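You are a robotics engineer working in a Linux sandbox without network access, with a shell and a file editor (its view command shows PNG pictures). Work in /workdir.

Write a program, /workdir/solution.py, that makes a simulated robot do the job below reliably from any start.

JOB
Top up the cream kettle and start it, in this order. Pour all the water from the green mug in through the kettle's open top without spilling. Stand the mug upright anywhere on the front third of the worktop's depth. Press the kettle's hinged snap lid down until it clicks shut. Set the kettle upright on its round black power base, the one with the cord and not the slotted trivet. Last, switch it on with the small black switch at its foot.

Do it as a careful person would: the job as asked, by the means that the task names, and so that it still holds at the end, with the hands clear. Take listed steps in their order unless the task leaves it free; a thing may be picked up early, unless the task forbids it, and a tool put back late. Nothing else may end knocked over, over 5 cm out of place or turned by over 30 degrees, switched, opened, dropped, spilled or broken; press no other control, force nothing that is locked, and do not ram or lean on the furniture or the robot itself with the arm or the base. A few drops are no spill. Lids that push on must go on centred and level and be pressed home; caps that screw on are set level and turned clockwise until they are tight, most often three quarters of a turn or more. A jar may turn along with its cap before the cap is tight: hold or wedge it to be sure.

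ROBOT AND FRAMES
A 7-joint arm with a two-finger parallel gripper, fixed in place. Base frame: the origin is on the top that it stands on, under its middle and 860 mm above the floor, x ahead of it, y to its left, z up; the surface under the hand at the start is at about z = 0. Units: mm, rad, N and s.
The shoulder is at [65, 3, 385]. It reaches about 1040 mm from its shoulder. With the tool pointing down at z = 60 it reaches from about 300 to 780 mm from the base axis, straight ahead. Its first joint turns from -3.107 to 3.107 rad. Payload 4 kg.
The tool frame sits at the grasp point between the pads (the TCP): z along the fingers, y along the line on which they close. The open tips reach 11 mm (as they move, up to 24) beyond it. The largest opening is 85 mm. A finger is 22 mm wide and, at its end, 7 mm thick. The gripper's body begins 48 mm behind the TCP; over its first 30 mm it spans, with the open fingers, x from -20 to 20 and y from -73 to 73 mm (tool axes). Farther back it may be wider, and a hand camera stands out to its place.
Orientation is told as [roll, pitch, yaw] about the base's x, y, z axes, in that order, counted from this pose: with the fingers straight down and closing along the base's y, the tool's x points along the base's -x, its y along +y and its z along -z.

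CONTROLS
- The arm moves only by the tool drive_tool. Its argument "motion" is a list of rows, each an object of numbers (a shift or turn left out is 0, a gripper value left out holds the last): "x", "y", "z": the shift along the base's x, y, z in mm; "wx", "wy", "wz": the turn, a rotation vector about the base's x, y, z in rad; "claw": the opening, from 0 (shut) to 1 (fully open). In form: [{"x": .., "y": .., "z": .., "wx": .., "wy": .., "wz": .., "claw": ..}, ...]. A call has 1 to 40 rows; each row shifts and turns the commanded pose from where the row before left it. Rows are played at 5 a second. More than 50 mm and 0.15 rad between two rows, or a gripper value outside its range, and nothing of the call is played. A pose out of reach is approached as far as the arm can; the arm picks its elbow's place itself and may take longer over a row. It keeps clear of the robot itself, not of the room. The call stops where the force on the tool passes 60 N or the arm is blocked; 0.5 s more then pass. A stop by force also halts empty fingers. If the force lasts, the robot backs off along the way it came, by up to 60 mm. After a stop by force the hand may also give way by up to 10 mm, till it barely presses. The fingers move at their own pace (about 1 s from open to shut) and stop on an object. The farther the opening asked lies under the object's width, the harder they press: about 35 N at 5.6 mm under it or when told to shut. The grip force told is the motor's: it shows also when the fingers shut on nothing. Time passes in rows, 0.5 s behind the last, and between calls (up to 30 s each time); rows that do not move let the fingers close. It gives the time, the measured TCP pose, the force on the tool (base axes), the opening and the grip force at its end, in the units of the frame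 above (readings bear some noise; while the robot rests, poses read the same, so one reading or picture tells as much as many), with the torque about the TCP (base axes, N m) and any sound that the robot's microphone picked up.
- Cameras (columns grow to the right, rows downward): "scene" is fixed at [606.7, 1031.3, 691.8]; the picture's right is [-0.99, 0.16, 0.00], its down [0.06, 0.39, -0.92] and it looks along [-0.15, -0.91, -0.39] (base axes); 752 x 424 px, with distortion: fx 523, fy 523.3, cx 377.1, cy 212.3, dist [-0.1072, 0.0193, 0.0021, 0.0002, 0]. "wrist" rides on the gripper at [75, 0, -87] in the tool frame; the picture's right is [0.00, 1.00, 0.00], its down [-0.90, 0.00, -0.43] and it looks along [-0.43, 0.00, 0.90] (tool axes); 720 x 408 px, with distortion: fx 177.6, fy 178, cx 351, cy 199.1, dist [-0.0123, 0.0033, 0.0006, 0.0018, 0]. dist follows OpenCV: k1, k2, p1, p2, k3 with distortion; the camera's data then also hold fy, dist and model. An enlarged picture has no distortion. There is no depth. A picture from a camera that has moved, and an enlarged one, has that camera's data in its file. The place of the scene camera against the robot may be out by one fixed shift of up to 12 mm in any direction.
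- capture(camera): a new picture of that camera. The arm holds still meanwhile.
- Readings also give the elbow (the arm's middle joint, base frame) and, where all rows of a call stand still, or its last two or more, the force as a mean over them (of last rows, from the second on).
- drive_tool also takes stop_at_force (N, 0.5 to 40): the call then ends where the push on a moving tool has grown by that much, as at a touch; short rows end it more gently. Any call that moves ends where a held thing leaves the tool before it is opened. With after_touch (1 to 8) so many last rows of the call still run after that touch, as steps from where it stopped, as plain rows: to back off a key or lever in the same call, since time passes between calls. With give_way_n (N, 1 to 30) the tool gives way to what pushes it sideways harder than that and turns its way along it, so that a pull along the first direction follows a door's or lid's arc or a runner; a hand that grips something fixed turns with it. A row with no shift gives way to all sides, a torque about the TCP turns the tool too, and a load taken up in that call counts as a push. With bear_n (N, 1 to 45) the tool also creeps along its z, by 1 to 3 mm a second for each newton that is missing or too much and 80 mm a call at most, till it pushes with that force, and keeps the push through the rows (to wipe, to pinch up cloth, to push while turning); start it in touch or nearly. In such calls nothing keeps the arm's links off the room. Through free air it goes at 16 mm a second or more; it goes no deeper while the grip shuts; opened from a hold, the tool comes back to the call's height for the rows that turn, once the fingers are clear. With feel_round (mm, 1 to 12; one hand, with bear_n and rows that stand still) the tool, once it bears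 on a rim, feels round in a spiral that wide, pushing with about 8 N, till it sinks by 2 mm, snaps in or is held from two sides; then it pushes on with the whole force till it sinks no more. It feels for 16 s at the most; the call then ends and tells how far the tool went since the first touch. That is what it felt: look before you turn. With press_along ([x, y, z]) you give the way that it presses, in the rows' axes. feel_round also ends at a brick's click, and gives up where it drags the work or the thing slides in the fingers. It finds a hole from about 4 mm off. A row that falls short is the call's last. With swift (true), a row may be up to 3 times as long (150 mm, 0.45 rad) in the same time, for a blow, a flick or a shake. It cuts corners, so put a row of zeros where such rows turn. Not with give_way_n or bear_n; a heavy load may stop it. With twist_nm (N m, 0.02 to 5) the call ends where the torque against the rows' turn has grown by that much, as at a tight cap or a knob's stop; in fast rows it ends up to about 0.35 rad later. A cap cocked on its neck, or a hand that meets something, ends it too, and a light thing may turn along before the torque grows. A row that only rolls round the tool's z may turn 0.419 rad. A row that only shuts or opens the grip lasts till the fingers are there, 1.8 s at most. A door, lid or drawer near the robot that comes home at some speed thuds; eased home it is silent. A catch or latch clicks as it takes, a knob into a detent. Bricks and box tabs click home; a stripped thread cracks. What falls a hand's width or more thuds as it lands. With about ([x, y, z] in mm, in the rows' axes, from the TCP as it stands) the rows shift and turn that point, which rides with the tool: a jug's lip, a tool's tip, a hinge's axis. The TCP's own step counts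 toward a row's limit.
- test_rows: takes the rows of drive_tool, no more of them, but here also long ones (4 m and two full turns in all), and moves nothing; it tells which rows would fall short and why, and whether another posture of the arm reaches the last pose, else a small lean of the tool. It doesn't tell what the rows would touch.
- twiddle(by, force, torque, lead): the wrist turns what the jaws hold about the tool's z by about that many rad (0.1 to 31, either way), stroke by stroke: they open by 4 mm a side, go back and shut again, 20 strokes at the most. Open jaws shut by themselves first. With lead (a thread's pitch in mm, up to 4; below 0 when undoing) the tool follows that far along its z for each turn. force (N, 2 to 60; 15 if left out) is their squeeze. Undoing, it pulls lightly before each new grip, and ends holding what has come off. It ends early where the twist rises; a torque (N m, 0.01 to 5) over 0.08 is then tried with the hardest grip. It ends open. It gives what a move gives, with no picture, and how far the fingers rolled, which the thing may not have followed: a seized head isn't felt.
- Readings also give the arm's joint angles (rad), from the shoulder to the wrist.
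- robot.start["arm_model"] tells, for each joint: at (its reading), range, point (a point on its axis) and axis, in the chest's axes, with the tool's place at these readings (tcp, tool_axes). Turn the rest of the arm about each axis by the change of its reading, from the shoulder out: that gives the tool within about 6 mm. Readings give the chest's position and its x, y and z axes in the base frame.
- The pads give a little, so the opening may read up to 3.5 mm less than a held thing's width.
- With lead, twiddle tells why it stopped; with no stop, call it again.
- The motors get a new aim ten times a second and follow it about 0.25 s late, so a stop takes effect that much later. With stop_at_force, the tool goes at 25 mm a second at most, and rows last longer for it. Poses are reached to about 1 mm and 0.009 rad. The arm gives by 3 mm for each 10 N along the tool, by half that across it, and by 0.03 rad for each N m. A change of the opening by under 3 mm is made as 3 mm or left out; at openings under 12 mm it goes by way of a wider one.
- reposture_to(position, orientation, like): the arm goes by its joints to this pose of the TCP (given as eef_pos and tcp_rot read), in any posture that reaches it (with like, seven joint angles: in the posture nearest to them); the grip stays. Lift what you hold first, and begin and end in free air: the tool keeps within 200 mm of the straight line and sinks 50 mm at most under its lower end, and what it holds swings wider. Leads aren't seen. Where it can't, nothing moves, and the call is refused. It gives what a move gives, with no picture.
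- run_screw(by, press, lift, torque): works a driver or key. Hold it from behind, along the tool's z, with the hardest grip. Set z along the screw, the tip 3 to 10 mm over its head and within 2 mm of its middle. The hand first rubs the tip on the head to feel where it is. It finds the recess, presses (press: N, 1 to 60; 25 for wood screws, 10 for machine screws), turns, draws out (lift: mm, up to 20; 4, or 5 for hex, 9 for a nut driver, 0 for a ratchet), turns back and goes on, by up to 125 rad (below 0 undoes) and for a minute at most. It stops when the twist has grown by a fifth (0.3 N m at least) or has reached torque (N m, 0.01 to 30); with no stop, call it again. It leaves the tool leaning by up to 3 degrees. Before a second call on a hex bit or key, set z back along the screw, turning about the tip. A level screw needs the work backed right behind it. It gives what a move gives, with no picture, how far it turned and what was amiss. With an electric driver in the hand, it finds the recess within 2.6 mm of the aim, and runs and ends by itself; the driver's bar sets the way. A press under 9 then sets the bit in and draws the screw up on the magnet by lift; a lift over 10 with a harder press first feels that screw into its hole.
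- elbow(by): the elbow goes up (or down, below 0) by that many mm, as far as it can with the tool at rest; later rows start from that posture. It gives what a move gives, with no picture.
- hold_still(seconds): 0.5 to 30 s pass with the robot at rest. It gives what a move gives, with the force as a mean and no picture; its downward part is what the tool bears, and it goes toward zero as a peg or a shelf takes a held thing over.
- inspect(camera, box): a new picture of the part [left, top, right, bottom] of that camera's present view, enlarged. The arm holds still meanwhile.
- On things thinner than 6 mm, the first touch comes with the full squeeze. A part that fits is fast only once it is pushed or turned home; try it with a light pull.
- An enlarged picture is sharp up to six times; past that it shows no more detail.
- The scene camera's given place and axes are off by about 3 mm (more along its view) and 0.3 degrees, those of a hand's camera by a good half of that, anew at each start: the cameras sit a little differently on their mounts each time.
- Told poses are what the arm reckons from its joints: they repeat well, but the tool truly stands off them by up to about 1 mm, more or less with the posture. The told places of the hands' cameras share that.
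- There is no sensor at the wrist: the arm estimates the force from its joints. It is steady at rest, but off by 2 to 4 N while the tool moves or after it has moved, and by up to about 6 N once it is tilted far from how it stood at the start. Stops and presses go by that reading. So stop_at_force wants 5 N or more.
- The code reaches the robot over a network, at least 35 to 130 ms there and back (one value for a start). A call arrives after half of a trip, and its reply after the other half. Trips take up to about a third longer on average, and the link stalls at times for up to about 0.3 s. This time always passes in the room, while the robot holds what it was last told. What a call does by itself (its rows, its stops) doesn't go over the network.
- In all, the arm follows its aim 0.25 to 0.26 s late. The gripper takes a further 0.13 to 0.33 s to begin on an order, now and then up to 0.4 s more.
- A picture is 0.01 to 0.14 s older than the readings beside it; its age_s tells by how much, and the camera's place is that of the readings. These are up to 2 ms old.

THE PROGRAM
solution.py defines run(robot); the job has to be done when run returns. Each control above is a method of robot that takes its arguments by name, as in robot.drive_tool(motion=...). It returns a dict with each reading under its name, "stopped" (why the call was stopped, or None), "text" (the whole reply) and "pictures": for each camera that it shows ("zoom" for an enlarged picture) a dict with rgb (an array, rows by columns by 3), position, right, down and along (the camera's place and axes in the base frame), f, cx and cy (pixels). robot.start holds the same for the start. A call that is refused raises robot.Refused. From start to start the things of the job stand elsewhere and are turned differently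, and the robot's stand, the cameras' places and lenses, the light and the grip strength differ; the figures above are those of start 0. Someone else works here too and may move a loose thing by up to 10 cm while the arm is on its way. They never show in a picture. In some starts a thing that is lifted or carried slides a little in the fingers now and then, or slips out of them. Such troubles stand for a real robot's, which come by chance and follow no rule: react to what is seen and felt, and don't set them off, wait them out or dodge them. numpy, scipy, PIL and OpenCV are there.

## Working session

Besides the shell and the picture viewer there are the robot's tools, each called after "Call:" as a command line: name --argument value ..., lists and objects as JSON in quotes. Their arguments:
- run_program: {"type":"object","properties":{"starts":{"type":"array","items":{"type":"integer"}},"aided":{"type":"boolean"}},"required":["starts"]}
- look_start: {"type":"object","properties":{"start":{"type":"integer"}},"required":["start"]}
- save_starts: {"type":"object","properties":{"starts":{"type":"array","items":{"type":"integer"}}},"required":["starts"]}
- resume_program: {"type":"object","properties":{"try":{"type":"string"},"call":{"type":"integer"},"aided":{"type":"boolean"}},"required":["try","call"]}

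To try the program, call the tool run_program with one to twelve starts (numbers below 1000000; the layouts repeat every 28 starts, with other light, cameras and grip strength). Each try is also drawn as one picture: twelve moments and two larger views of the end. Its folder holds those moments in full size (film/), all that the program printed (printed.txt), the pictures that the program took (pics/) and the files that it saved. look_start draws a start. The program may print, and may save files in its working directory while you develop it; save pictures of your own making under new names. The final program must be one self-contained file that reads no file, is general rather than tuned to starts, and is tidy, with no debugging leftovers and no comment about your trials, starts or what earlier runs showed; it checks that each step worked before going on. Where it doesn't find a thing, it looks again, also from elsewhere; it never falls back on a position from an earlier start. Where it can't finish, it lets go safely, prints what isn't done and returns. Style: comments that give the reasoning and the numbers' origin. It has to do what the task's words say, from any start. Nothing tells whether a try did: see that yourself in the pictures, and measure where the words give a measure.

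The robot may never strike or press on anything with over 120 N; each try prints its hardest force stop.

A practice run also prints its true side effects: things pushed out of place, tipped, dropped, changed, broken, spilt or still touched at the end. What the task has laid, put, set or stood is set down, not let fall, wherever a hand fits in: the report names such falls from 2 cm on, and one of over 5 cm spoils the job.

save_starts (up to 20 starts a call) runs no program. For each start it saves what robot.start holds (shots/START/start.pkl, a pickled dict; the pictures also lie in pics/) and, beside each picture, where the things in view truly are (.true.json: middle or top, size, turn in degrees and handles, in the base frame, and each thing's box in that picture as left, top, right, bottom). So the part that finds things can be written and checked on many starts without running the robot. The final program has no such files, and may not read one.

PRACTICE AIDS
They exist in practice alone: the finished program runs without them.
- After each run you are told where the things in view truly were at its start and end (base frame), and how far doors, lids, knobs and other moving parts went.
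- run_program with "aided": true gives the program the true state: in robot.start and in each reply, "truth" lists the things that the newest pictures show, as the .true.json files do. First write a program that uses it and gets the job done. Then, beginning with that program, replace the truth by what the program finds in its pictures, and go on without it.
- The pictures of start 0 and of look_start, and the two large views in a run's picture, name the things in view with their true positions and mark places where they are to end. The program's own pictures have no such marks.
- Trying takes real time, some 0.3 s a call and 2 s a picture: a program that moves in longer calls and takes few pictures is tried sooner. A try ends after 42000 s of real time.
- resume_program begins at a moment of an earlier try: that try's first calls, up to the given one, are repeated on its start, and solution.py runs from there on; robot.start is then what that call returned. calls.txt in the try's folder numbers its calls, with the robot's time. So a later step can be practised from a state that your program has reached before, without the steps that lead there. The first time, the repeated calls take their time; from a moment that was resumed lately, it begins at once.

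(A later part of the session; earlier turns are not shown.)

```bash
cd /workdir && ls src dev && wc -l src/*.py && cat src/a_head.py src/b_shapes.py
```

```text
dev:
__pycache__
cal.py
cal2.py
cams.pkl
e1.py
e2.py
e3.py
e4.py
exp_base.py
f_models_param.py
kin0.py
lib0.py
load.py
looks.py
mk.sh
mont.py
par.json
par_base.json
par_kettle.json
par_mug.json
pr.sh
stub.py
summ.py
t1.py
t10.py
t11.py
t12.py
t13.py
t14.py
t15.py
t16.py
t2.py
t3.py
t4.py
t5.py
t6.py
t7.py
t8.py
t9.py
tru.py
truth.py
v1.py
v10.py
v11.py
v12.py
v13.py
v14.py
v15.py
v16.py
v2.py
v3.py
v4.py
v5.py
v6.py
v7.py
v8.py
v9.py
vis0.py
vis1.py
x1.py
x2.py
x3.py
x_common.py

src:
a_head.py
b_shapes.py
c_arm.py
d_ways.py
e_hand.py
f_models.py
g_eyes.py
h_job.py
  142 src/a_head.py
  224 src/b_shapes.py
  237 src/c_arm.py
  303 src/d_ways.py
   69 src/e_hand.py
   66 src/f_models.py
  359 src/g_eyes.py
  354 src/h_job.py
 1754 total
"""Top up the kettle from the mug, shut its lid, set it on its base and switch it on.

The program finds the worktop's corner, the mug, the kettle and the base by fitting
their shapes to its pictures. For each step it lists many ways to do it, plays them
through on a model of the arm and the room, and takes the one with the most room to
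spare. It looks again just before each touch and checks each step after it.

Units are mm, rad and N. A pose is a 4 x 4 matrix in the base frame; most functions
take stacks of poses or points, so that many ways are weighed at once.
"""
from collections import namedtuple
from contextlib import suppress
from functools import cache
from itertools import product

import cv2
import numpy as np
from scipy import ndimage
from scipy.sparse.csgraph import dijkstra
from scipy.spatial.transform import Rotation

EX, EY, UP = np.eye(3)
DEG = np.pi / 180
RANDOM = np.random.default_rng(0)


class Trouble(Exception):
    """A step can't go on as it was planned."""


# ---------------------------------------------------------------- poses

def unit(v):
    v = np.asarray(v, float)
    return v / np.maximum(np.linalg.norm(v, axis=-1, keepdims=True), 1e-12)


def times(amount, v):
    """Vectors v scaled by a stack of amounts."""
    return np.asarray(amount, float)[..., None] * v


def heading(angle):
    return times(np.cos(angle), EX) + times(np.sin(angle), EY)


def wrapped(angle):
    return (angle + np.pi) % (2 * np.pi) - np.pi


def turned(v):
    """The matrix of a rotation vector (Rodrigues)."""
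    v = np.asarray(v, float)
    half = np.linalg.norm(v, axis=-1)[..., None, None] / (2 * np.pi)
    k = np.cross(np.eye(3), v[..., None, :])
    return np.eye(3) + np.sinc(2 * half) * k + 0.5 * np.sinc(half) ** 2 * (k @ k)


def turn_vector(r):
    """The rotation vector of a matrix, for turns short of a half turn."""
    sine = (r - np.swapaxes(r, -1, -2))[..., [2, 0, 1], [1, 2, 0]] / 2
    cosine = (np.trace(r, axis1=-2, axis2=-1) - 1) / 2
    return times(np.arctan2(np.linalg.norm(sine, axis=-1), cosine), unit(sine))


def pose(place=(0, 0, 0), axes=np.eye(3)):
    place = np.asarray(place, float)
    t = np.zeros(np.broadcast_shapes(place.shape[:-1], axes.shape[:-2]) + (4, 4))
    t[..., :3, :3], t[..., :3, 3], t[..., 3, 3] = axes, place, 1
    return t


def place_of(t):
    return t[..., :3, 3]


def yaw_of(t):
    return np.arctan2(t[..., 1, 0], t[..., 0, 0])


def tilt_of(t):
    return np.arccos(np.clip(t[..., 2, 2], -1, 1))


def inverse(t):
    back = np.swapaxes(t[..., :3, :3], -1, -2)
    return pose(-(back @ t[..., :3, 3:])[..., 0], back)


def carried(t, points):
    """Points (..., n, 3) of a frame t, told in the frame that t is told in."""
    return points @ np.swapaxes(t[..., :3, :3], -1, -2) + t[..., None, :3, 3]


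def upright(place, yaw):
    return pose(place, turned(times(yaw, UP)))


def aimed(place, z, x):
    """A pose with its z along z and its x as near to x as can be."""
    z = unit(z)
    y = unit(np.cross(z, x))
    return pose(place, np.stack(np.broadcast_arrays(np.cross(y, z), y, z), -1))


def about(point, v):
    """The motion that turns by the rotation vector v about a point."""
    return pose(point, turned(v)) @ pose(-np.asarray(point, float))


def raised(t, by):
    return pose(times(by, UP)) @ t


def backed(t, by):
    """A tool pose drawn back along the fingers."""
    return t @ pose(times(by, -UP))


def gap_between(a, b):
    """The shift and the turn that lead from pose a to pose b."""
    return (place_of(b) - place_of(a),
            turn_vector(b[..., :3, :3] @ np.swapaxes(a[..., :3, :3], -1, -2)))


def part_way(a, b, share):
    shift, turn = gap_between(a, b)
    return pose(place_of(a) + times(share, shift), turned(times(share, turn)) @ a[..., :3, :3])


def chain(*keys, steps=1):
    """Stacks of key poses joined to paths (ways, poses, 4, 4), in straight steps."""
    keys = np.broadcast_arrays(*[k.reshape(-1, 4, 4) for k in keys])
    path = [part_way(a, b, (i + 1) / steps) for a, b in zip(keys, keys[1:]) for i in range(steps)]
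    return np.stack([keys[0]] + path, 1)


def choices(*options):
    """All combinations of the options, as one array for each."""
    return np.array(list(product(*options)), float).T


# ---------------------------------------------------------------- shapes
# The sizes of the things and the furniture were measured in enlarged pictures. A thing's
# frame is at the middle of its foot, with z up and x toward its handle.

MUG_RADIUS, MUG_HEIGHT = 39.0, 95.0
MUG_HANDLE = np.array([[38, 0, 78.7], [55, 0, 82], [69, 0, 72], [73, 0, 55], [67, 0, 37],
                       [55, 0, 23.7], [38, 0, 21]])  # the middle line of its loop
MUG_HANDLE_RADIUS = 5.5

KETTLE_HEIGHT, KETTLE_FOOT, KETTLE_RIM = 196.0, 78.0, 62.0  # height, radii
KETTLE_HANDLE = np.array([[60, 0, 177.4], [101, 0, 180.3], [115.6, 0, 172.5], [121.8, 0, 157],
                          [127, 0, 71], [120.4, 0, 52], [106, 0, 41.7], [73, 0, 36]])
KETTLE_HANDLE_RADIUS = 12.0
SPOUT = np.array([[-54, 0, 170], [-69, 0, 188]], float)
HINGE = np.array([61.5, 0, 199])
LID_OPEN, LID_AJAR = 82 * DEG, 3 * DEG  # standing open; lying on its catch
LID_RADIUS, LID_FRONT = 61.0, -46.0  # a disc with its front cut off for the spout
KNOB, KNOB_RADIUS = np.array([-13, 0, 230.0]), 13.0  # the middle of its top, lid shut
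SWITCH_YAW = -60 * DEG
SWITCH_PIVOT, SWITCH_TRAVEL = np.array([72, 0, 22.0]), 14 * DEG
PADDLE_MIDDLE, PADDLE_HALF = np.array([111.5, 0, 22]), np.array([14, 13, 4.0])
PRESS_POINT = np.array([115, 0, 26.0])

BASE_RADIUS, BASE_RIM, BASE_SEAT = 89.5, 23.0, 17.0  # radius, heights

# The room's frame is at the worktop's corner between its front edge and the side wall,
# with x along that edge toward the wall and y out to the front.
DEPTH = 750.0
CLUTTER, ROUND = 110.0, 35.0  # the height of the food behind the front third, and its rounding
FLAT = 18.0  # the height of the board and the trivet
FAR = 5000.0
ROOM_BOXES = np.array([
    [[20, -FAR, -FAR], [FAR, FAR, FAR]],  # side wall
    [[-FAR, -FAR, -FAR], [FAR, -755, FAR]],  # back wall
    [[-FAR, -FAR, 540], [-340, -570, 700]],  # shelf with what stands on it
    [[-490, -FAR, 410], [-450, -600, 560]],  # its bracket
    [[-322, -FAR, 20], [-274, -714, 185]],  # plug and hanging cord
    [[-65, 135, 195], [FAR, 700, 250]],  # towel rail
    [[-160, 220, 650], [FAR, 360, 890]],  # lamp
    [[-FAR, -FAR, 0], [-1050, -400, 280]],  # bottles
], float)
UNSEEN = np.array([[-450, -300, 0], [0, 0, 310.0]])  # kept clear of till the kettle is found
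STAND_BOXES = np.array([  # base frame
    [[-110, -135, 0], [135, 232, 102]],  # plate
    [[-102, 135, 0], [-22, 215, 760]],  # post
    [[-100, 120, 750], [25, 230, 910]],  # its head
], float)


def to_box(p, low, high):
    d = np.maximum(low - p, p - high)
    return np.linalg.norm(np.maximum(d, 0), axis=-1) + np.minimum(d.max(-1), 0)


def to_slab(side, z, low, high):
    """Distance to an upright solid, from the distance to its side and the height."""
    ends = np.maximum(low - z, z - high)
    return (np.hypot(np.maximum(side, 0), np.maximum(ends, 0))
            + np.minimum(np.maximum(side, ends), 0))


def to_line(p, corners):
    best = np.inf
    for a, b in zip(corners, corners[1:]):
        share = np.clip((p - a) @ (b - a) / ((b - a) @ (b - a)), 0, 1)
        best = np.minimum(best, np.linalg.norm(p - a - times(share, b - a), axis=-1))
    return best


def ring(radius, z, count, middle=(0, 0, 0)):
    return radius * heading(np.arange(count) * 2 * np.pi / count) + z * UP + middle


def balls(points, radius):
    points = np.asarray(points, float).reshape(-1, 3)
    return np.column_stack([points, np.full(len(points), radius)])


def kettle_radius(z):
    return np.interp(z, [20, KETTLE_HEIGHT - 6], [KETTLE_FOOT, KETTLE_RIM])


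def lid_frame(angle):
    return about(HINGE, times(angle, EY))


def switch_frame(angle=0.0):
    return upright((0, 0, 0), SWITCH_YAW) @ about(SWITCH_PIVOT, times(angle, EY))


def to_mug(p):
    body = to_slab(np.hypot(p[..., 0], p[..., 1]) - MUG_RADIUS, p[..., 2], 0, MUG_HEIGHT)
    return np.minimum(body, to_line(p, MUG_HANDLE) - MUG_HANDLE_RADIUS)


def to_lid(p, angle):
    p = carried(inverse(lid_frame(angle)), p)
    side = np.maximum(np.hypot(p[..., 0], p[..., 1]) - LID_RADIUS, LID_FRONT - p[..., 0])
    dome = KETTLE_HEIGHT + 7 + np.clip(-0.3 * side, 0, 12)
    knob = np.hypot(p[..., 0] - KNOB[0], p[..., 1]) - KNOB_RADIUS
    return np.minimum(to_slab(side, p[..., 2], KETTLE_HEIGHT, dome),
                      to_slab(knob, p[..., 2], KNOB[2] - 11, KNOB[2]))


def to_kettle_body(p):
    side = np.hypot(p[..., 0], p[..., 1]) - kettle_radius(p[..., 2])
    return np.minimum.reduce([to_slab(side, p[..., 2], 0, KETTLE_HEIGHT), to_line(p, SPOUT) - 9,
                              to_line(p, KETTLE_HANDLE) - KETTLE_HANDLE_RADIUS])


def to_switch(p):
    p = carried(inverse(switch_frame()), p)
    return to_box(p, PADDLE_MIDDLE - PADDLE_HALF, PADDLE_MIDDLE + PADDLE_HALF)


# Balls (x, y, z, radius) that stand for a thing while it is carried.
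MUG_BALLS = np.vstack([balls(ring(MUG_RADIUS - 5, z, 14), 5) for z in (4, 26, 48, 70, 91)]
                      + [balls(MUG_HANDLE, MUG_HANDLE_RADIUS)])
KETTLE_JUTS = np.vstack([  # handle and switch
    balls(KETTLE_HANDLE[1:-1], KETTLE_HANDLE_RADIUS),
    balls(carried(switch_frame(), PADDLE_MIDDLE + [[9, -9, 0], [9, 9, 0]]), 5)])
KETTLE_BALLS = np.vstack([balls(ring(kettle_radius(z) - 12, z, 12), 12) for z in (12, 100, 190)]
                         + [KETTLE_JUTS, balls(SPOUT, 9), balls(KNOB, 10)])

FULL_OPENING = 85.0
FINGER_WIDTH = 22.0


def knuckle(opening):
    """(y, z) of a finger's joint: it swings on a link of 57.5 mm about (13, -77.5)."""
    y = opening / 2 + 7.7
    return np.array([y, -77.5 + np.sqrt(57.5 ** 2 - (y - 13) ** 2)])


def tip_reach(opening):
    """How far the tips stand beyond the TCP: 11 mm when open, 24 mm when shut."""
    return knuckle(opening)[1] + 44.5


def finger_balls(opening):
    joint = knuckle(opening)
    outer = joint + [18, -6.5]
    swing = np.arcsin((knuckle(FULL_OPENING)[0] - 13) / 57.5) - np.arcsin((joint[0] - 13) / 57.5)
    crank = np.array([30.6, -83.5]) + 31.7 * np.array([np.cos(swing - 0.12), np.sin(swing - 0.12)])
    parts = [(np.linspace([opening / 2 + 4, joint[1] + 11], [opening / 2 + 4, joint[1] + 40.5], 4),
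              7, 4),  # pad
             ([joint + [1, 12], joint + [8, 2]], 6, 7),  # its back
             (np.linspace(joint, [13, -77.5], 4)[:3], 12.5, 7),  # inner link
             (np.linspace(outer, crank, 4), 7, 7)]  # outer link
    return np.vstack([balls([(sx * x, sy * y, z) for y, z in line], radius)
                      for line, x, radius in parts for sx in (-1, 1) for sy in (-1, 1)])


PALM_BALLS = np.vstack([
    balls([(x, y, -58) for x in (-9, 9) for y in (-15, 0, 15)], 10),
    balls([(0, y, -78) for y in (-18, 18)], 21),
    balls([(0, 0, z) for z in (-112, -140, -170, -200, -235)], 42),  # the wrist's barrel
    balls([(-38, y, z) for y in (-10, 10) for z in (-90, -113)], 18),  # the box on its back
    balls([(82, 0, -99)], 24), balls([(56, 0, -116)], 11),  # camera and stalk
    balls([(57, y, -148) for y in (-25, 0, 25)], 27)])  # the housing behind them


def hand_balls(opening):
    return np.vstack([finger_balls(opening), PALM_BALLS])


def least_gap(distance, frames, parts):
    """How near balls that ride on each of the frames come to a shape."""
    return (distance(carried(frames, parts[..., :3])) - parts[..., 3]).min(-1)


class World:
    """Where things are known to be, and how far points are from them."""

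    def __init__(self):
        self.room = self.mug = self.kettle = self.base = None
        self.lid = LID_OPEN
        self.tall = None  # a function: how far points are, sideways, from tall things near the base

    def but(self, **changes):
        other = World()
        other.__dict__.update(self.__dict__, **changes)
        return other

    def to_kettle(self, p, skip):
        d = to_kettle_body(p)
        if "lid" not in skip:
            d = np.minimum(d, to_lid(p, self.lid))
        return d if "switch" in skip else np.minimum(d, to_switch(p))

    def to_clutter(self, p):
        """All behind the front third counts as taken, but for what was seen to be low."""
        side = carried(inverse(self.room), p)[..., 1] + DEPTH / 3
        low = to_slab(side, p[..., 2], -FAR, FLAT)
        if self.tall is not None:
            side = np.maximum(side, self.tall(p))
        return np.minimum(low, to_slab(side + ROUND, p[..., 2], -FAR, CLUTTER - ROUND) - ROUND)

    def distance(self, points, skip=()):
        p = points.reshape(-1, 3)
        d = np.full(len(p), 150.0)  # farther than this is all the same

        def meet(near, shape):
            d[near] = np.minimum(d[near], shape(p[near]))

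        for boxes, at in ((STAND_BOXES, p), (ROOM_BOXES, carried(inverse(self.room), p))):
            for low, high in boxes:
                near = ((at > low - 150) & (at < high + 150)).all(-1)
                d[near] = np.minimum(d[near], to_box(at[near], low, high))
        if self.kettle is None:
            d = np.minimum(d, to_box(at, *UNSEEN))
        if "top" not in skip:
            d = np.minimum(d, to_slab(at[:, 1], p[:, 2], -FAR, 0))
        if "clutter" not in skip:
            meet(p[:, 2] < CLUTTER + 150, self.to_clutter)
        for name, shape, reach in (("mug", to_mug, 180),
                                   ("kettle", lambda q: self.to_kettle(q, skip), 280)):
            frame = getattr(self, name)
            if frame is not None and name not in skip:
                near = np.linalg.norm(p - place_of(frame) - 0.5 * reach * UP, axis=-1) < reach
                meet(near, lambda q: shape(carried(inverse(frame), q)))
        return d.reshape(points.shape[:-1])
```

```bash
cd /workdir && cat src/g_eyes.py
```

```text
# ---------------------------------------------------------------- seeing

STEPS = np.arange(-24, 25)  # places across an outline at which the picture's edges are rated
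# About a third of what a true edge of each colour rates; a model that wants an edge where
# there is none loses that much.
CHANCE = np.array([0.25, 0.2, 0.25, 0.12])
Outline = namedtuple("Outline", "points across colours length")
# A match's evidence is the sum of its outlines' ratings, its quality their mean.
Match = namedtuple("Match", "pose shift evidence quality lengths")
NO_MATCH = Match(None, None, -np.inf, 0, None)


def colour_maps(rgb, white):
    """How green, how cream and how dark each pixel is against the worktop's colour. The
    mug has 0.4 more green than it, the kettle 0.08 less blue; wood is redder than either."""
    r, g, b = np.moveaxis(cv2.GaussianBlur((rgb / white).astype(np.float32), (0, 0), 0.6), -1, 0)
    light = (r + 2 * g + b) / 4
    green = (g - np.maximum(r, b)) / (g + 0.15) / 0.25
    cream = (np.minimum(r + 0.02, g) - b - 3 * np.maximum(r - g, 0)) / (g + 0.1) / 0.07
    cream = (np.clip(cv2.GaussianBlur(cream, (0, 0), 1), 0, 1) * np.clip(4 * light - 1.2, 0, 1)
             * np.clip(1.5 - 3 * green, 0, 1))
    return np.dstack([np.clip(green, 0, 1), cream, np.clip(1.2 - light, 0, 1.2)])


def rated(fall, colours):
    """How well edges suit an outline, from the fall of the colour maps across them: by the
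    fall in its own colour, and less by any change, since gloss can hide the colour."""
    own = np.einsum("ijk,ik->ij", fall, np.eye(4, 3, dtype=np.float32)[colours])
    change = np.hypot(fall[..., GREEN], fall[..., DARK])
    return 0.65 * own / np.hypot(own, 0.25) + 0.35 * change / np.hypot(change, 0.15) - CHANCE[colours, None]


class Picture:
    def __init__(self, data, white):
        self.rgb, self.maps = data["rgb"], colour_maps(data["rgb"], white)
        self.eye = self.told = np.array(data["position"])
        self.axes = np.array([data["right"], data["down"], data["along"]]).T
        self.f, self.middle = np.array([data["f"], data["fy"]]), np.array([data["cx"], data["cy"]])
        self.dist, self.size = data["dist"], np.array(self.rgb.shape[1::-1])
        self.robot = self.cover = np.full(self.size[::-1], FAR, np.float32)

    def distorted(self, xy):
        k1, k2, p1, p2, k3 = self.dist
        r2 = (xy ** 2).sum(-1, keepdims=True)
        return xy * (1 + r2 * (k1 + r2 * (k2 + r2 * k3)) + 2 * (xy @ [p2, p1])[..., None]) + r2 * [p2, p1]

    def project(self, points):
        """Pixels; what is behind the camera or far beside the picture lands just outside it."""
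        p = (points - self.eye) @ self.axes
        xy = p[..., :2] / np.maximum(p[..., 2:], 1e-3)
        beside = np.abs(xy * self.f / (0.8 * self.size))
        xy /= np.maximum(np.maximum(beside[..., :1], beside[..., 1:]), 1)
        return self.distorted(xy) * self.f + self.middle

    def rays(self, pixels):
        xy = seen = (pixels - self.middle) / self.f
        for _ in range(5):
            xy = xy + seen - self.distorted(xy)
        return unit(xy @ self.axes.T[:2] + self.axes[:, 2])

    def far(self, points):
        return np.linalg.norm(points - self.eye, axis=-1)

    def scale(self, points):
        """Pixels to the mm at these points."""
        return self.f[0] / max(np.median((points - self.eye) @ self.axes[:, 2]), 50)

    def read(self, image, pixels, far):
        """An image's values at a table of pixels, and whether what is that far away shows there."""
        values, cover = (cv2.remap(layer, pixels.astype(np.float32), None, cv2.INTER_LINEAR)
                         for layer in (image, self.cover))
        return values, cover > far

    def read_at(self, image, points):
        return self.read(image, self.project(points), self.far(points))

    def draw(self, faces, colours, corner=0, zoom=1, size=None):
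        """The distance and the colour of the nearest face at each pixel of a part of the picture."""
        toward = faces.mean(1) - self.eye
        outward = np.cross(faces[:, 2] - faces[:, 0], faces[:, 3] - faces[:, 1])
        shown = ((toward * outward).sum(1) < 0) & ((faces - self.eye) @ self.axes[:, 2] > 5).all(1)
        far, colours = np.linalg.norm(toward[shown], axis=1), colours[shown]
        corners = np.rint((self.project(faces[shown]) - corner) * zoom * 16).astype(np.int32)
        canvas = np.full((*(self.size if size is None else size)[::-1], 2), [FAR, NOTHING], np.float32)
        for i in np.argsort(-far):
            cv2.fillConvexPoly(canvas, corners[i], (far[i], float(colours[i])), shift=4)
        return canvas[..., 0], canvas[..., 1]

    def hide(self, parts):
        """Notes which pixels the robot's balls cover, and from what distance on."""
        discs = carried(aimed(parts[:, :3], self.eye - parts[:, :3], self.axes[:, 1] + 0.01),
                        times(parts[:, 3:], ring(1.05, 0, 10)))
        self.robot = self.cover = cv2.erode(self.draw(discs, np.zeros(len(parts)))[0], np.ones((5, 5)))

    def outline(self, mesh, most=600):
        """Points on the borders of a mesh's colours, the directions from inside to outside in
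        the picture, and how many pixels of border each point stands for."""
        pixels = np.clip(self.project(mesh.faces[::3, 0]), 0, self.size)
        corner, size = pixels.min(0) - 8, np.ptp(pixels, axis=0) + 16
        zoom = max(most / 3 / size.max(), 1)
        far, colour = self.draw(*mesh, corner, zoom, (size * zoom).astype(int))
        far, sure = cv2.erode(far, None), cv2.dilate(np.uint8(colour == VAGUE), None) == 0
        found = []
        for c in (GREEN, CREAM, DARK, PALE):
            mask = np.uint8(colour == c)
            y, x = np.nonzero((mask > cv2.erode(mask, None)) & sure)
            soft = cv2.GaussianBlur(np.float32(mask), (0, 0), 1.2)
            found.append(np.column_stack([x, y, far[y, x], np.full(len(x), c)] + [
                -cv2.Sobel(soft, -1, *d)[y, x] for d in ((1, 0), (0, 1))]))
        found = np.vstack(found)
        found = found[np.hypot(found[:, 4], found[:, 5]) > 0.6]
        every = 1 + len(found) // most
        pixels, far, colours, across = np.split(found[::every], [2, 3, 4], 1)
        return Outline(self.eye + far * self.rays(pixels / zoom + corner), unit(across),
                       colours[:, 0].astype(int), every / zoom)

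    def ratings(self, outline, step):
        """The ratings at places across an outline, `step` pixels apart, and the length that shows."""
        pixels = self.project(outline.points)[:, None] + times(STEPS * step, outline.across[:, None])
        maps, free = self.read(self.maps, pixels, self.far(outline.points)[:, None])
        blur, free = max(1.5, 0.9 / step), ndimage.minimum_filter1d(free, 5)
        shown = free[:, -STEPS[0]]
        ratings = rated(-2.5 * blur * ndimage.gaussian_filter1d(maps, blur, 1, 1), outline.colours)
        return ratings * free * shown[:, None] * outline.length, shown.sum() * outline.length

    def scan(self, mesh, guesses, shifts):
        """The evidence for each of some poses close together, moved by each of the shifts."""
        blur = np.clip(4 * self.scale(place_of(guesses) + 80 * UP), 1.2, 5)
        soft = cv2.GaussianBlur(self.maps, (0, 0), blur)
        falls = np.dstack([cv2.Sobel(soft, -1, *d, scale=-2.5 * blur / 8) for d in ((1, 0), (0, 1))])
        evidence = np.zeros((len(guesses), len(shifts)))
        for i, guess in enumerate(guesses):
            outline = self.outline(placed(guess, mesh), 160)
            if len(outline.points):
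                fall, free = self.read_at(falls, outline.points[:, None] + shifts)
                fall = (outline.across[:, None, None].astype(np.float32) @ fall.reshape(*free.shape, 2, 3))[:, :, 0]
                evidence[i] = (rated(fall, outline.colours) * free).sum(0) * outline.length
        return evidence


def nudged(frame, by):
    return frame @ pose(by[..., :3], turned(by[..., 3:6]))


def fit(pictures, mesh, guess, spread, reaches):
    """Moves a mesh so that its outlines lie on the pictures' edges. `spread` tells how far
    it is likely to be off (three shifts, three turns) and how far the last picture's camera
    is. Each round looks `reach` mm to either side of the outlines, takes their motion as
    linear, and climbs by drawing samples ever closer around the best ones."""
    off, home, spread = np.zeros(9), pictures[-1].eye, np.array(spread)
    units = np.array([1, 1, 1, 0.014, 0.014, 0.014, 1, 1, 1])  # each moves an outline about 1 mm
    for reach in reaches:
        pictures[-1].eye, frame = home + off[6:], nudged(guess, off)
        slopes, ratings, lengths = [np.zeros((1, 9))], [np.zeros((1, len(STEPS)))], np.zeros(len(pictures))
        for i, picture in enumerate(pictures):
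            outline = picture.outline(placed(frame, mesh))
            if len(outline.points):
                moved = carried(nudged(guess, off + np.diag(units)) @ inverse(frame), outline.points)
                moved[6:] -= np.eye(3)[:, None] * (picture is pictures[-1])
                step = max(reach * picture.scale(outline.points) / 16, 0.3)
                motion = picture.project(moved) - picture.project(outline.points)
                rating, lengths[i] = picture.ratings(outline, step)
                slopes.append((motion * outline.across).sum(-1).T / step)
                ratings.append(rating)
        slopes, ratings = np.vstack(slopes), np.vstack(ratings)
        rows = np.arange(len(slopes)) * len(STEPS)
        best, scatter = np.zeros(9), np.diag(np.minimum(spread / units, reach / 2))
        for blur in (4, 3, 2, 1, 0.5, 0.5):
            tries = best + RANDOM.normal(size=(300, 9)) @ scatter
            at = np.clip(np.rint(tries @ slopes.T).astype(int) - STEPS[0], 0, len(STEPS) - 1) + rows
            evidence = ndimage.gaussian_filter1d(ratings, blur).ravel()[at].sum(1)
            evidence -= 2 * (((off + tries * units) / (spread + 1e-9)) ** 2).sum(1)
            top = tries[np.argsort(-evidence)[:30]]
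            best = top.mean(0)
            scatter = np.linalg.qr((top - best) / np.sqrt(30) * 1.25, "r")
        off += best * units
    pictures[-1].eye = home
    return Match(nudged(guess, off), home + off[6:] - pictures[-1].told, evidence.max(),
                 evidence.max() / max(lengths.sum(), 100), lengths)


def best_of(matches):
    return max([NO_MATCH, *matches], key=lambda match: match.evidence)


def robot_balls(hand):
    """The hand, the arm's links and the stand's post and plate, as far as they hide things."""
    fingers = hand_balls(np.clip(hand.width, 0, FULL_OPENING))
    joints = hand.arm.forward(hand.q)[1][[1, 1, 3, 5]] * [[1, 1, 0], [1, 1, 1], [1, 1, 1], [1, 1, 1]]
    return np.vstack([np.column_stack([carried(hand.tool, fingers[:, :3]), fingers[:, 3]]),
                      balls(np.linspace(joints[:-1], joints[1:], 12), 60),
                      balls(np.linspace([-62, 175, 100], [-62, 175, 900], 24), 45),
                      balls(choices(range(-80, 110, 26), range(-105, 205, 28), [80]).T, 28)])


def darkening(picture, frames, ends, across):
    """For each frame and each of many lines side by side, how surely a picture turns darker
    across that line. `across` holds the lines' offsets, in even steps."""
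    lines = np.linspace(*ends, 30)[:, None] + across
    light = np.log(picture.rgb.mean(2, np.float32) + 8)
    light, free = (values.reshape(-1, *lines.shape[:2])
                   for values in picture.read_at(light, carried(frames, lines.reshape(-1, 3))))
    fall = -ndimage.gaussian_filter1d(light, 1.5, 2, 1) / np.linalg.norm(across[1] - across[0])
    return (np.tanh(30 * fall) * ndimage.minimum_filter1d(free, 9, 2)).mean(1)


def square(half, step, z=0):
    side = np.arange(-half, half + 1, step)
    return choices(side, side, [z]).T


FLOOR, TOP_THICKNESS = -860.0, 30.0
# An outline that lies on its thing rates 0.2 to 0.5 on average, one on other things 0.1.
GOOD, FAIR = 0.25, 0.14
TILE = 128  # the worktop is searched in squares so small that a thing looks alike all over each
# The inner faces of the open pads, where they show on average.
PADS = joined(*[block([-11, y - 0.2, -26], [11, y + 0.2, 11], DARK) for y in (-43.7, 43.7)])


class Eyes:
    """Finds things in a pair of pictures. Neither camera is quite where it is told to be:
    the wrist's is placed by the fingers that it sees, the scene's by things that both see."""

    def __init__(self, robot, hand):
        self.robot, self.hand = robot, hand
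        self.whites, self.pictures, self.overviews = [128, 128], [], []
        self.mounts, self.shift = [], np.zeros(3)

    def look(self):
        wrist, scene = self.pictures = [Picture(self.robot.capture(camera=camera)["pictures"][camera], white)
                                        for camera, white in zip(("wrist", "scene"), self.whites)]
        tool = self.hand.tool
        if self.hand.width > FULL_OPENING - 1:
            pads = fit([wrist], PADS, tool, [3, 3, 3, 0, 0, 0, 0, 0, 0], (6, 3, 1.5))
            if pads.quality > GOOD:
                self.mounts.append(-place_of(inverse(tool) @ pads.pose))
        wrist.eye = wrist.told + tool[:3, :3] @ np.median(self.mounts or [np.zeros(3)], 0)
        scene.eye = scene.told + self.shift
        for picture in self.pictures:
            picture.hide(robot_balls(self.hand))

    def room(self, room):
        """The room's frame by the dark floor beside the worktop's front edge and at the side
        wall's foot, and by the gap at the worktop's end, in all overviews from the wrist."""
        self.overviews.append(self.pictures[0])
        # Without a guess: the arm faces roughly along the worktop, with the wall just in reach.
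        rounds = [(75, 330, 8), (3, 45, 1.5)] if room is None else [(3, 45, 1.5)]
        room = pose([800, 100, 0]) if room is None else room
        for turn, reach, step in rounds:
            frames = upright((0, 0, 0), np.linspace(-turn, turn, 61) * DEG) @ room
            offsets, front, side = np.arange(-reach, reach, step), 0, 0
            for picture in self.overviews:
                z = -TOP_THICKNESS * (carried(inverse(room), picture.eye[None])[0, 1] > 0)
                front += darkening(picture, frames, [[-650, 0, z], [-100, 0, z]], times(offsets, EY))
                side += (darkening(picture, frames, [[0, -700, 0], [0, -10, 0]], times(offsets, EX)) / 2
                         - darkening(picture, frames, [[0, 150, FLOOR], [0, 1100, FLOOR]], times(offsets, EX)))
            i = np.argmax(front.max(1) + side.max(1))
            room = frames[i] @ pose([offsets[side[i].argmax()], offsets[front[i].argmax()], 0])
        self.score = np.array([front[i].max(), side[i].max()]) / len(self.overviews)
        if min(front[i].max(), side[i].max()) < 0.25:  # a line in full view gives 0.6 to 1
            return None
        # The brighter half of the front third is bare worktop, which stands for white.
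        spots = carried(room, choices(range(-640, -30, 20), range(-230, -20, 20), [0]).T)
        for i, picture in enumerate(self.pictures):
            colours, free = picture.read_at(picture.rgb, spots[None])
            if free.sum() > 30:
                light = colours[free].sum(1)
                self.whites[i] = np.median(colours[free][light >= np.median(light)], 0)
        return room

    def mind_others(self, name, world):
        """Lets the mug and the kettle hide what is behind them."""
        others = [placed(getattr(world, other), mesh_of(other, world.lid)) for other in ("mug", "kettle")
                  if other != name and getattr(world, other) is not None]
        for picture in self.pictures:
            picture.cover = picture.robot
            if others:
                picture.cover = np.minimum(picture.robot, cv2.erode(picture.draw(*joined(*others))[0], None))

    def scanned(self, mesh, place, yaws, shifts):
        """The best evidence among these turns at these shifts from a place, and that pose."""
        evidence = sum(picture.scan(mesh, upright(place, yaws), shifts) for picture in self.pictures)
        turn, shift = np.unravel_index(evidence.argmax(), evidence.shape)
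        return evidence.max(), upright(place + shifts[shift], yaws[turn])

    def search(self, name, world, tiles):
        """The best match in the squares round these places, by a coarse scan, then a fine one."""
        mesh, turns = mesh_of(name, world.lid), np.arange(0, 1 if name == "base" else 360) * DEG
        coarse = [self.scanned(mesh, tile, turns[::45], square(TILE / 2, 8)) for tile in tiles]
        coarse.sort(key=lambda pair: -pair[0])
        fine = [self.scanned(mesh, place_of(guess), turns[::10], square(18, 6))[1] for _, guess in coarse[:3]]
        matches = [self.refined(name, world, guess) for guess in fine]
        return best_of(match for match in matches if name != "base" or self.plain_black(match.pose))

    def plain_black(self, disc):
        """The base has a seventh of the worktop's brightness all over; the trivet is grey,
        and striped by its slots."""
        maps, free = self.pictures[0].read_at(self.pictures[0].maps, carried(disc, square(44, 4, BASE_SEAT))[None])
        self.black = np.percentile(maps[free][:, DARK], [10, 50, 90]) if free.mean() > 0.3 else None
        return free.mean() > 0.3 and np.percentile(maps[free][:, DARK], 10) > 0.9

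    def refined(self, name, world, guess, reaches=(16, 8, 4)):
        on_base = (name == "kettle" and world.base is not None
                   and np.hypot(*place_of(inverse(world.base) @ guess)[:2]) < BASE_RADIUS)
        return fit(self.pictures, mesh_of(name, world.lid), at_height(guess, BASE_SEAT * on_base),
                   [10, 10, 0, 0, 0, 0.2 * (name != "base"), 5, 5, 5], reaches)

    def find(self, name, world):
        """Measures a standing thing; if it is not where it was, searches outward from there.
        Gives its pose or None, and the lid's angle."""
        self.mind_others(name, world)
        known = getattr(world, name)
        lids = (world.lid, LID_OPEN + LID_AJAR - world.lid) if name == "kettle" and world.lid else (world.lid,)

        def with_lids(guess):
            return [(self.refined(name, world.but(lid=lid), guess), lid) for lid in lids if guess is not None]

        tiles = carried(world.room, choices(np.arange(-80, -800, -TILE), np.arange(-70, -700, -TILE), [0]).T)
        likely = (place_of(known) if known is not None
                  else carried(world.room, np.array([[-300, -600 if name == "base" else 100, 0]]))[0])
        tiles = tiles[np.argsort(np.linalg.norm(tiles - likely, axis=1))]
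        found = [(NO_MATCH, world.lid)] + with_lids(known)
        for some in np.split(tiles, [8, 18]):
            if best_of(match for match, _ in found).quality < GOOD:
                found += with_lids(self.search(name, world, some).pose)
        match, lid = max(found, key=lambda pair: pair[0].evidence)
        self.match = match
        if match.quality < FAIR:
            return None, world.lid
        if match.quality > GOOD and match.lengths.min() > 200:
            self.shift = match.shift
        return match.pose, lid

    def watch(self, name, world):
        """The new pose of a thing that is clearly no longer where it stood, else the old one."""
        self.mind_others(name, world)
        known = getattr(world, name)
        still = self.match = fit(self.pictures, mesh_of(name, world.lid), known, [2, 2, 0, 0, 0, 0.02, 3, 3, 3], (4,))
        if still.quality > GOOD or still.lengths.sum() < 100:
            return known
        other = best_of([self.search(name, world, place_of(known) + square(TILE / 2, TILE)),
                         self.refined(name, world, known)])
        self.other = other
        return other.pose if other.quality > FAIR and other.evidence > 1.4 * max(still.evidence, 0) + 60 else known

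    def in_hand(self, name, world):
        """The pose of the held thing, which may have slid and turned about the pads."""
        self.mind_others(name, world)
        tool = self.hand.tool
        hold = inverse(tool) @ getattr(world, name)
        mesh, spread = placed(hold, mesh_of(name, world.lid)), [6, 3, 4, 0.1, 0.1, 0.1, 3, 3, 3]
        best = fit(self.pictures, mesh, tool, spread, (12, 6, 3))
        for _ in range(3):
            if best.quality < GOOD:
                guesses = nudged(tool, RANDOM.normal(size=(12, 6)) * [14, 3, 8, 0.08, 0.2, 0.08])
                rough = best_of([best] + [fit(self.pictures, mesh, guess, spread, (20, 8)) for guess in guesses])
                best = fit(self.pictures, mesh, rough.pose, spread, (6, 3))
        self.match = best
        return best.pose @ hold if best.quality > FAIR else None
```

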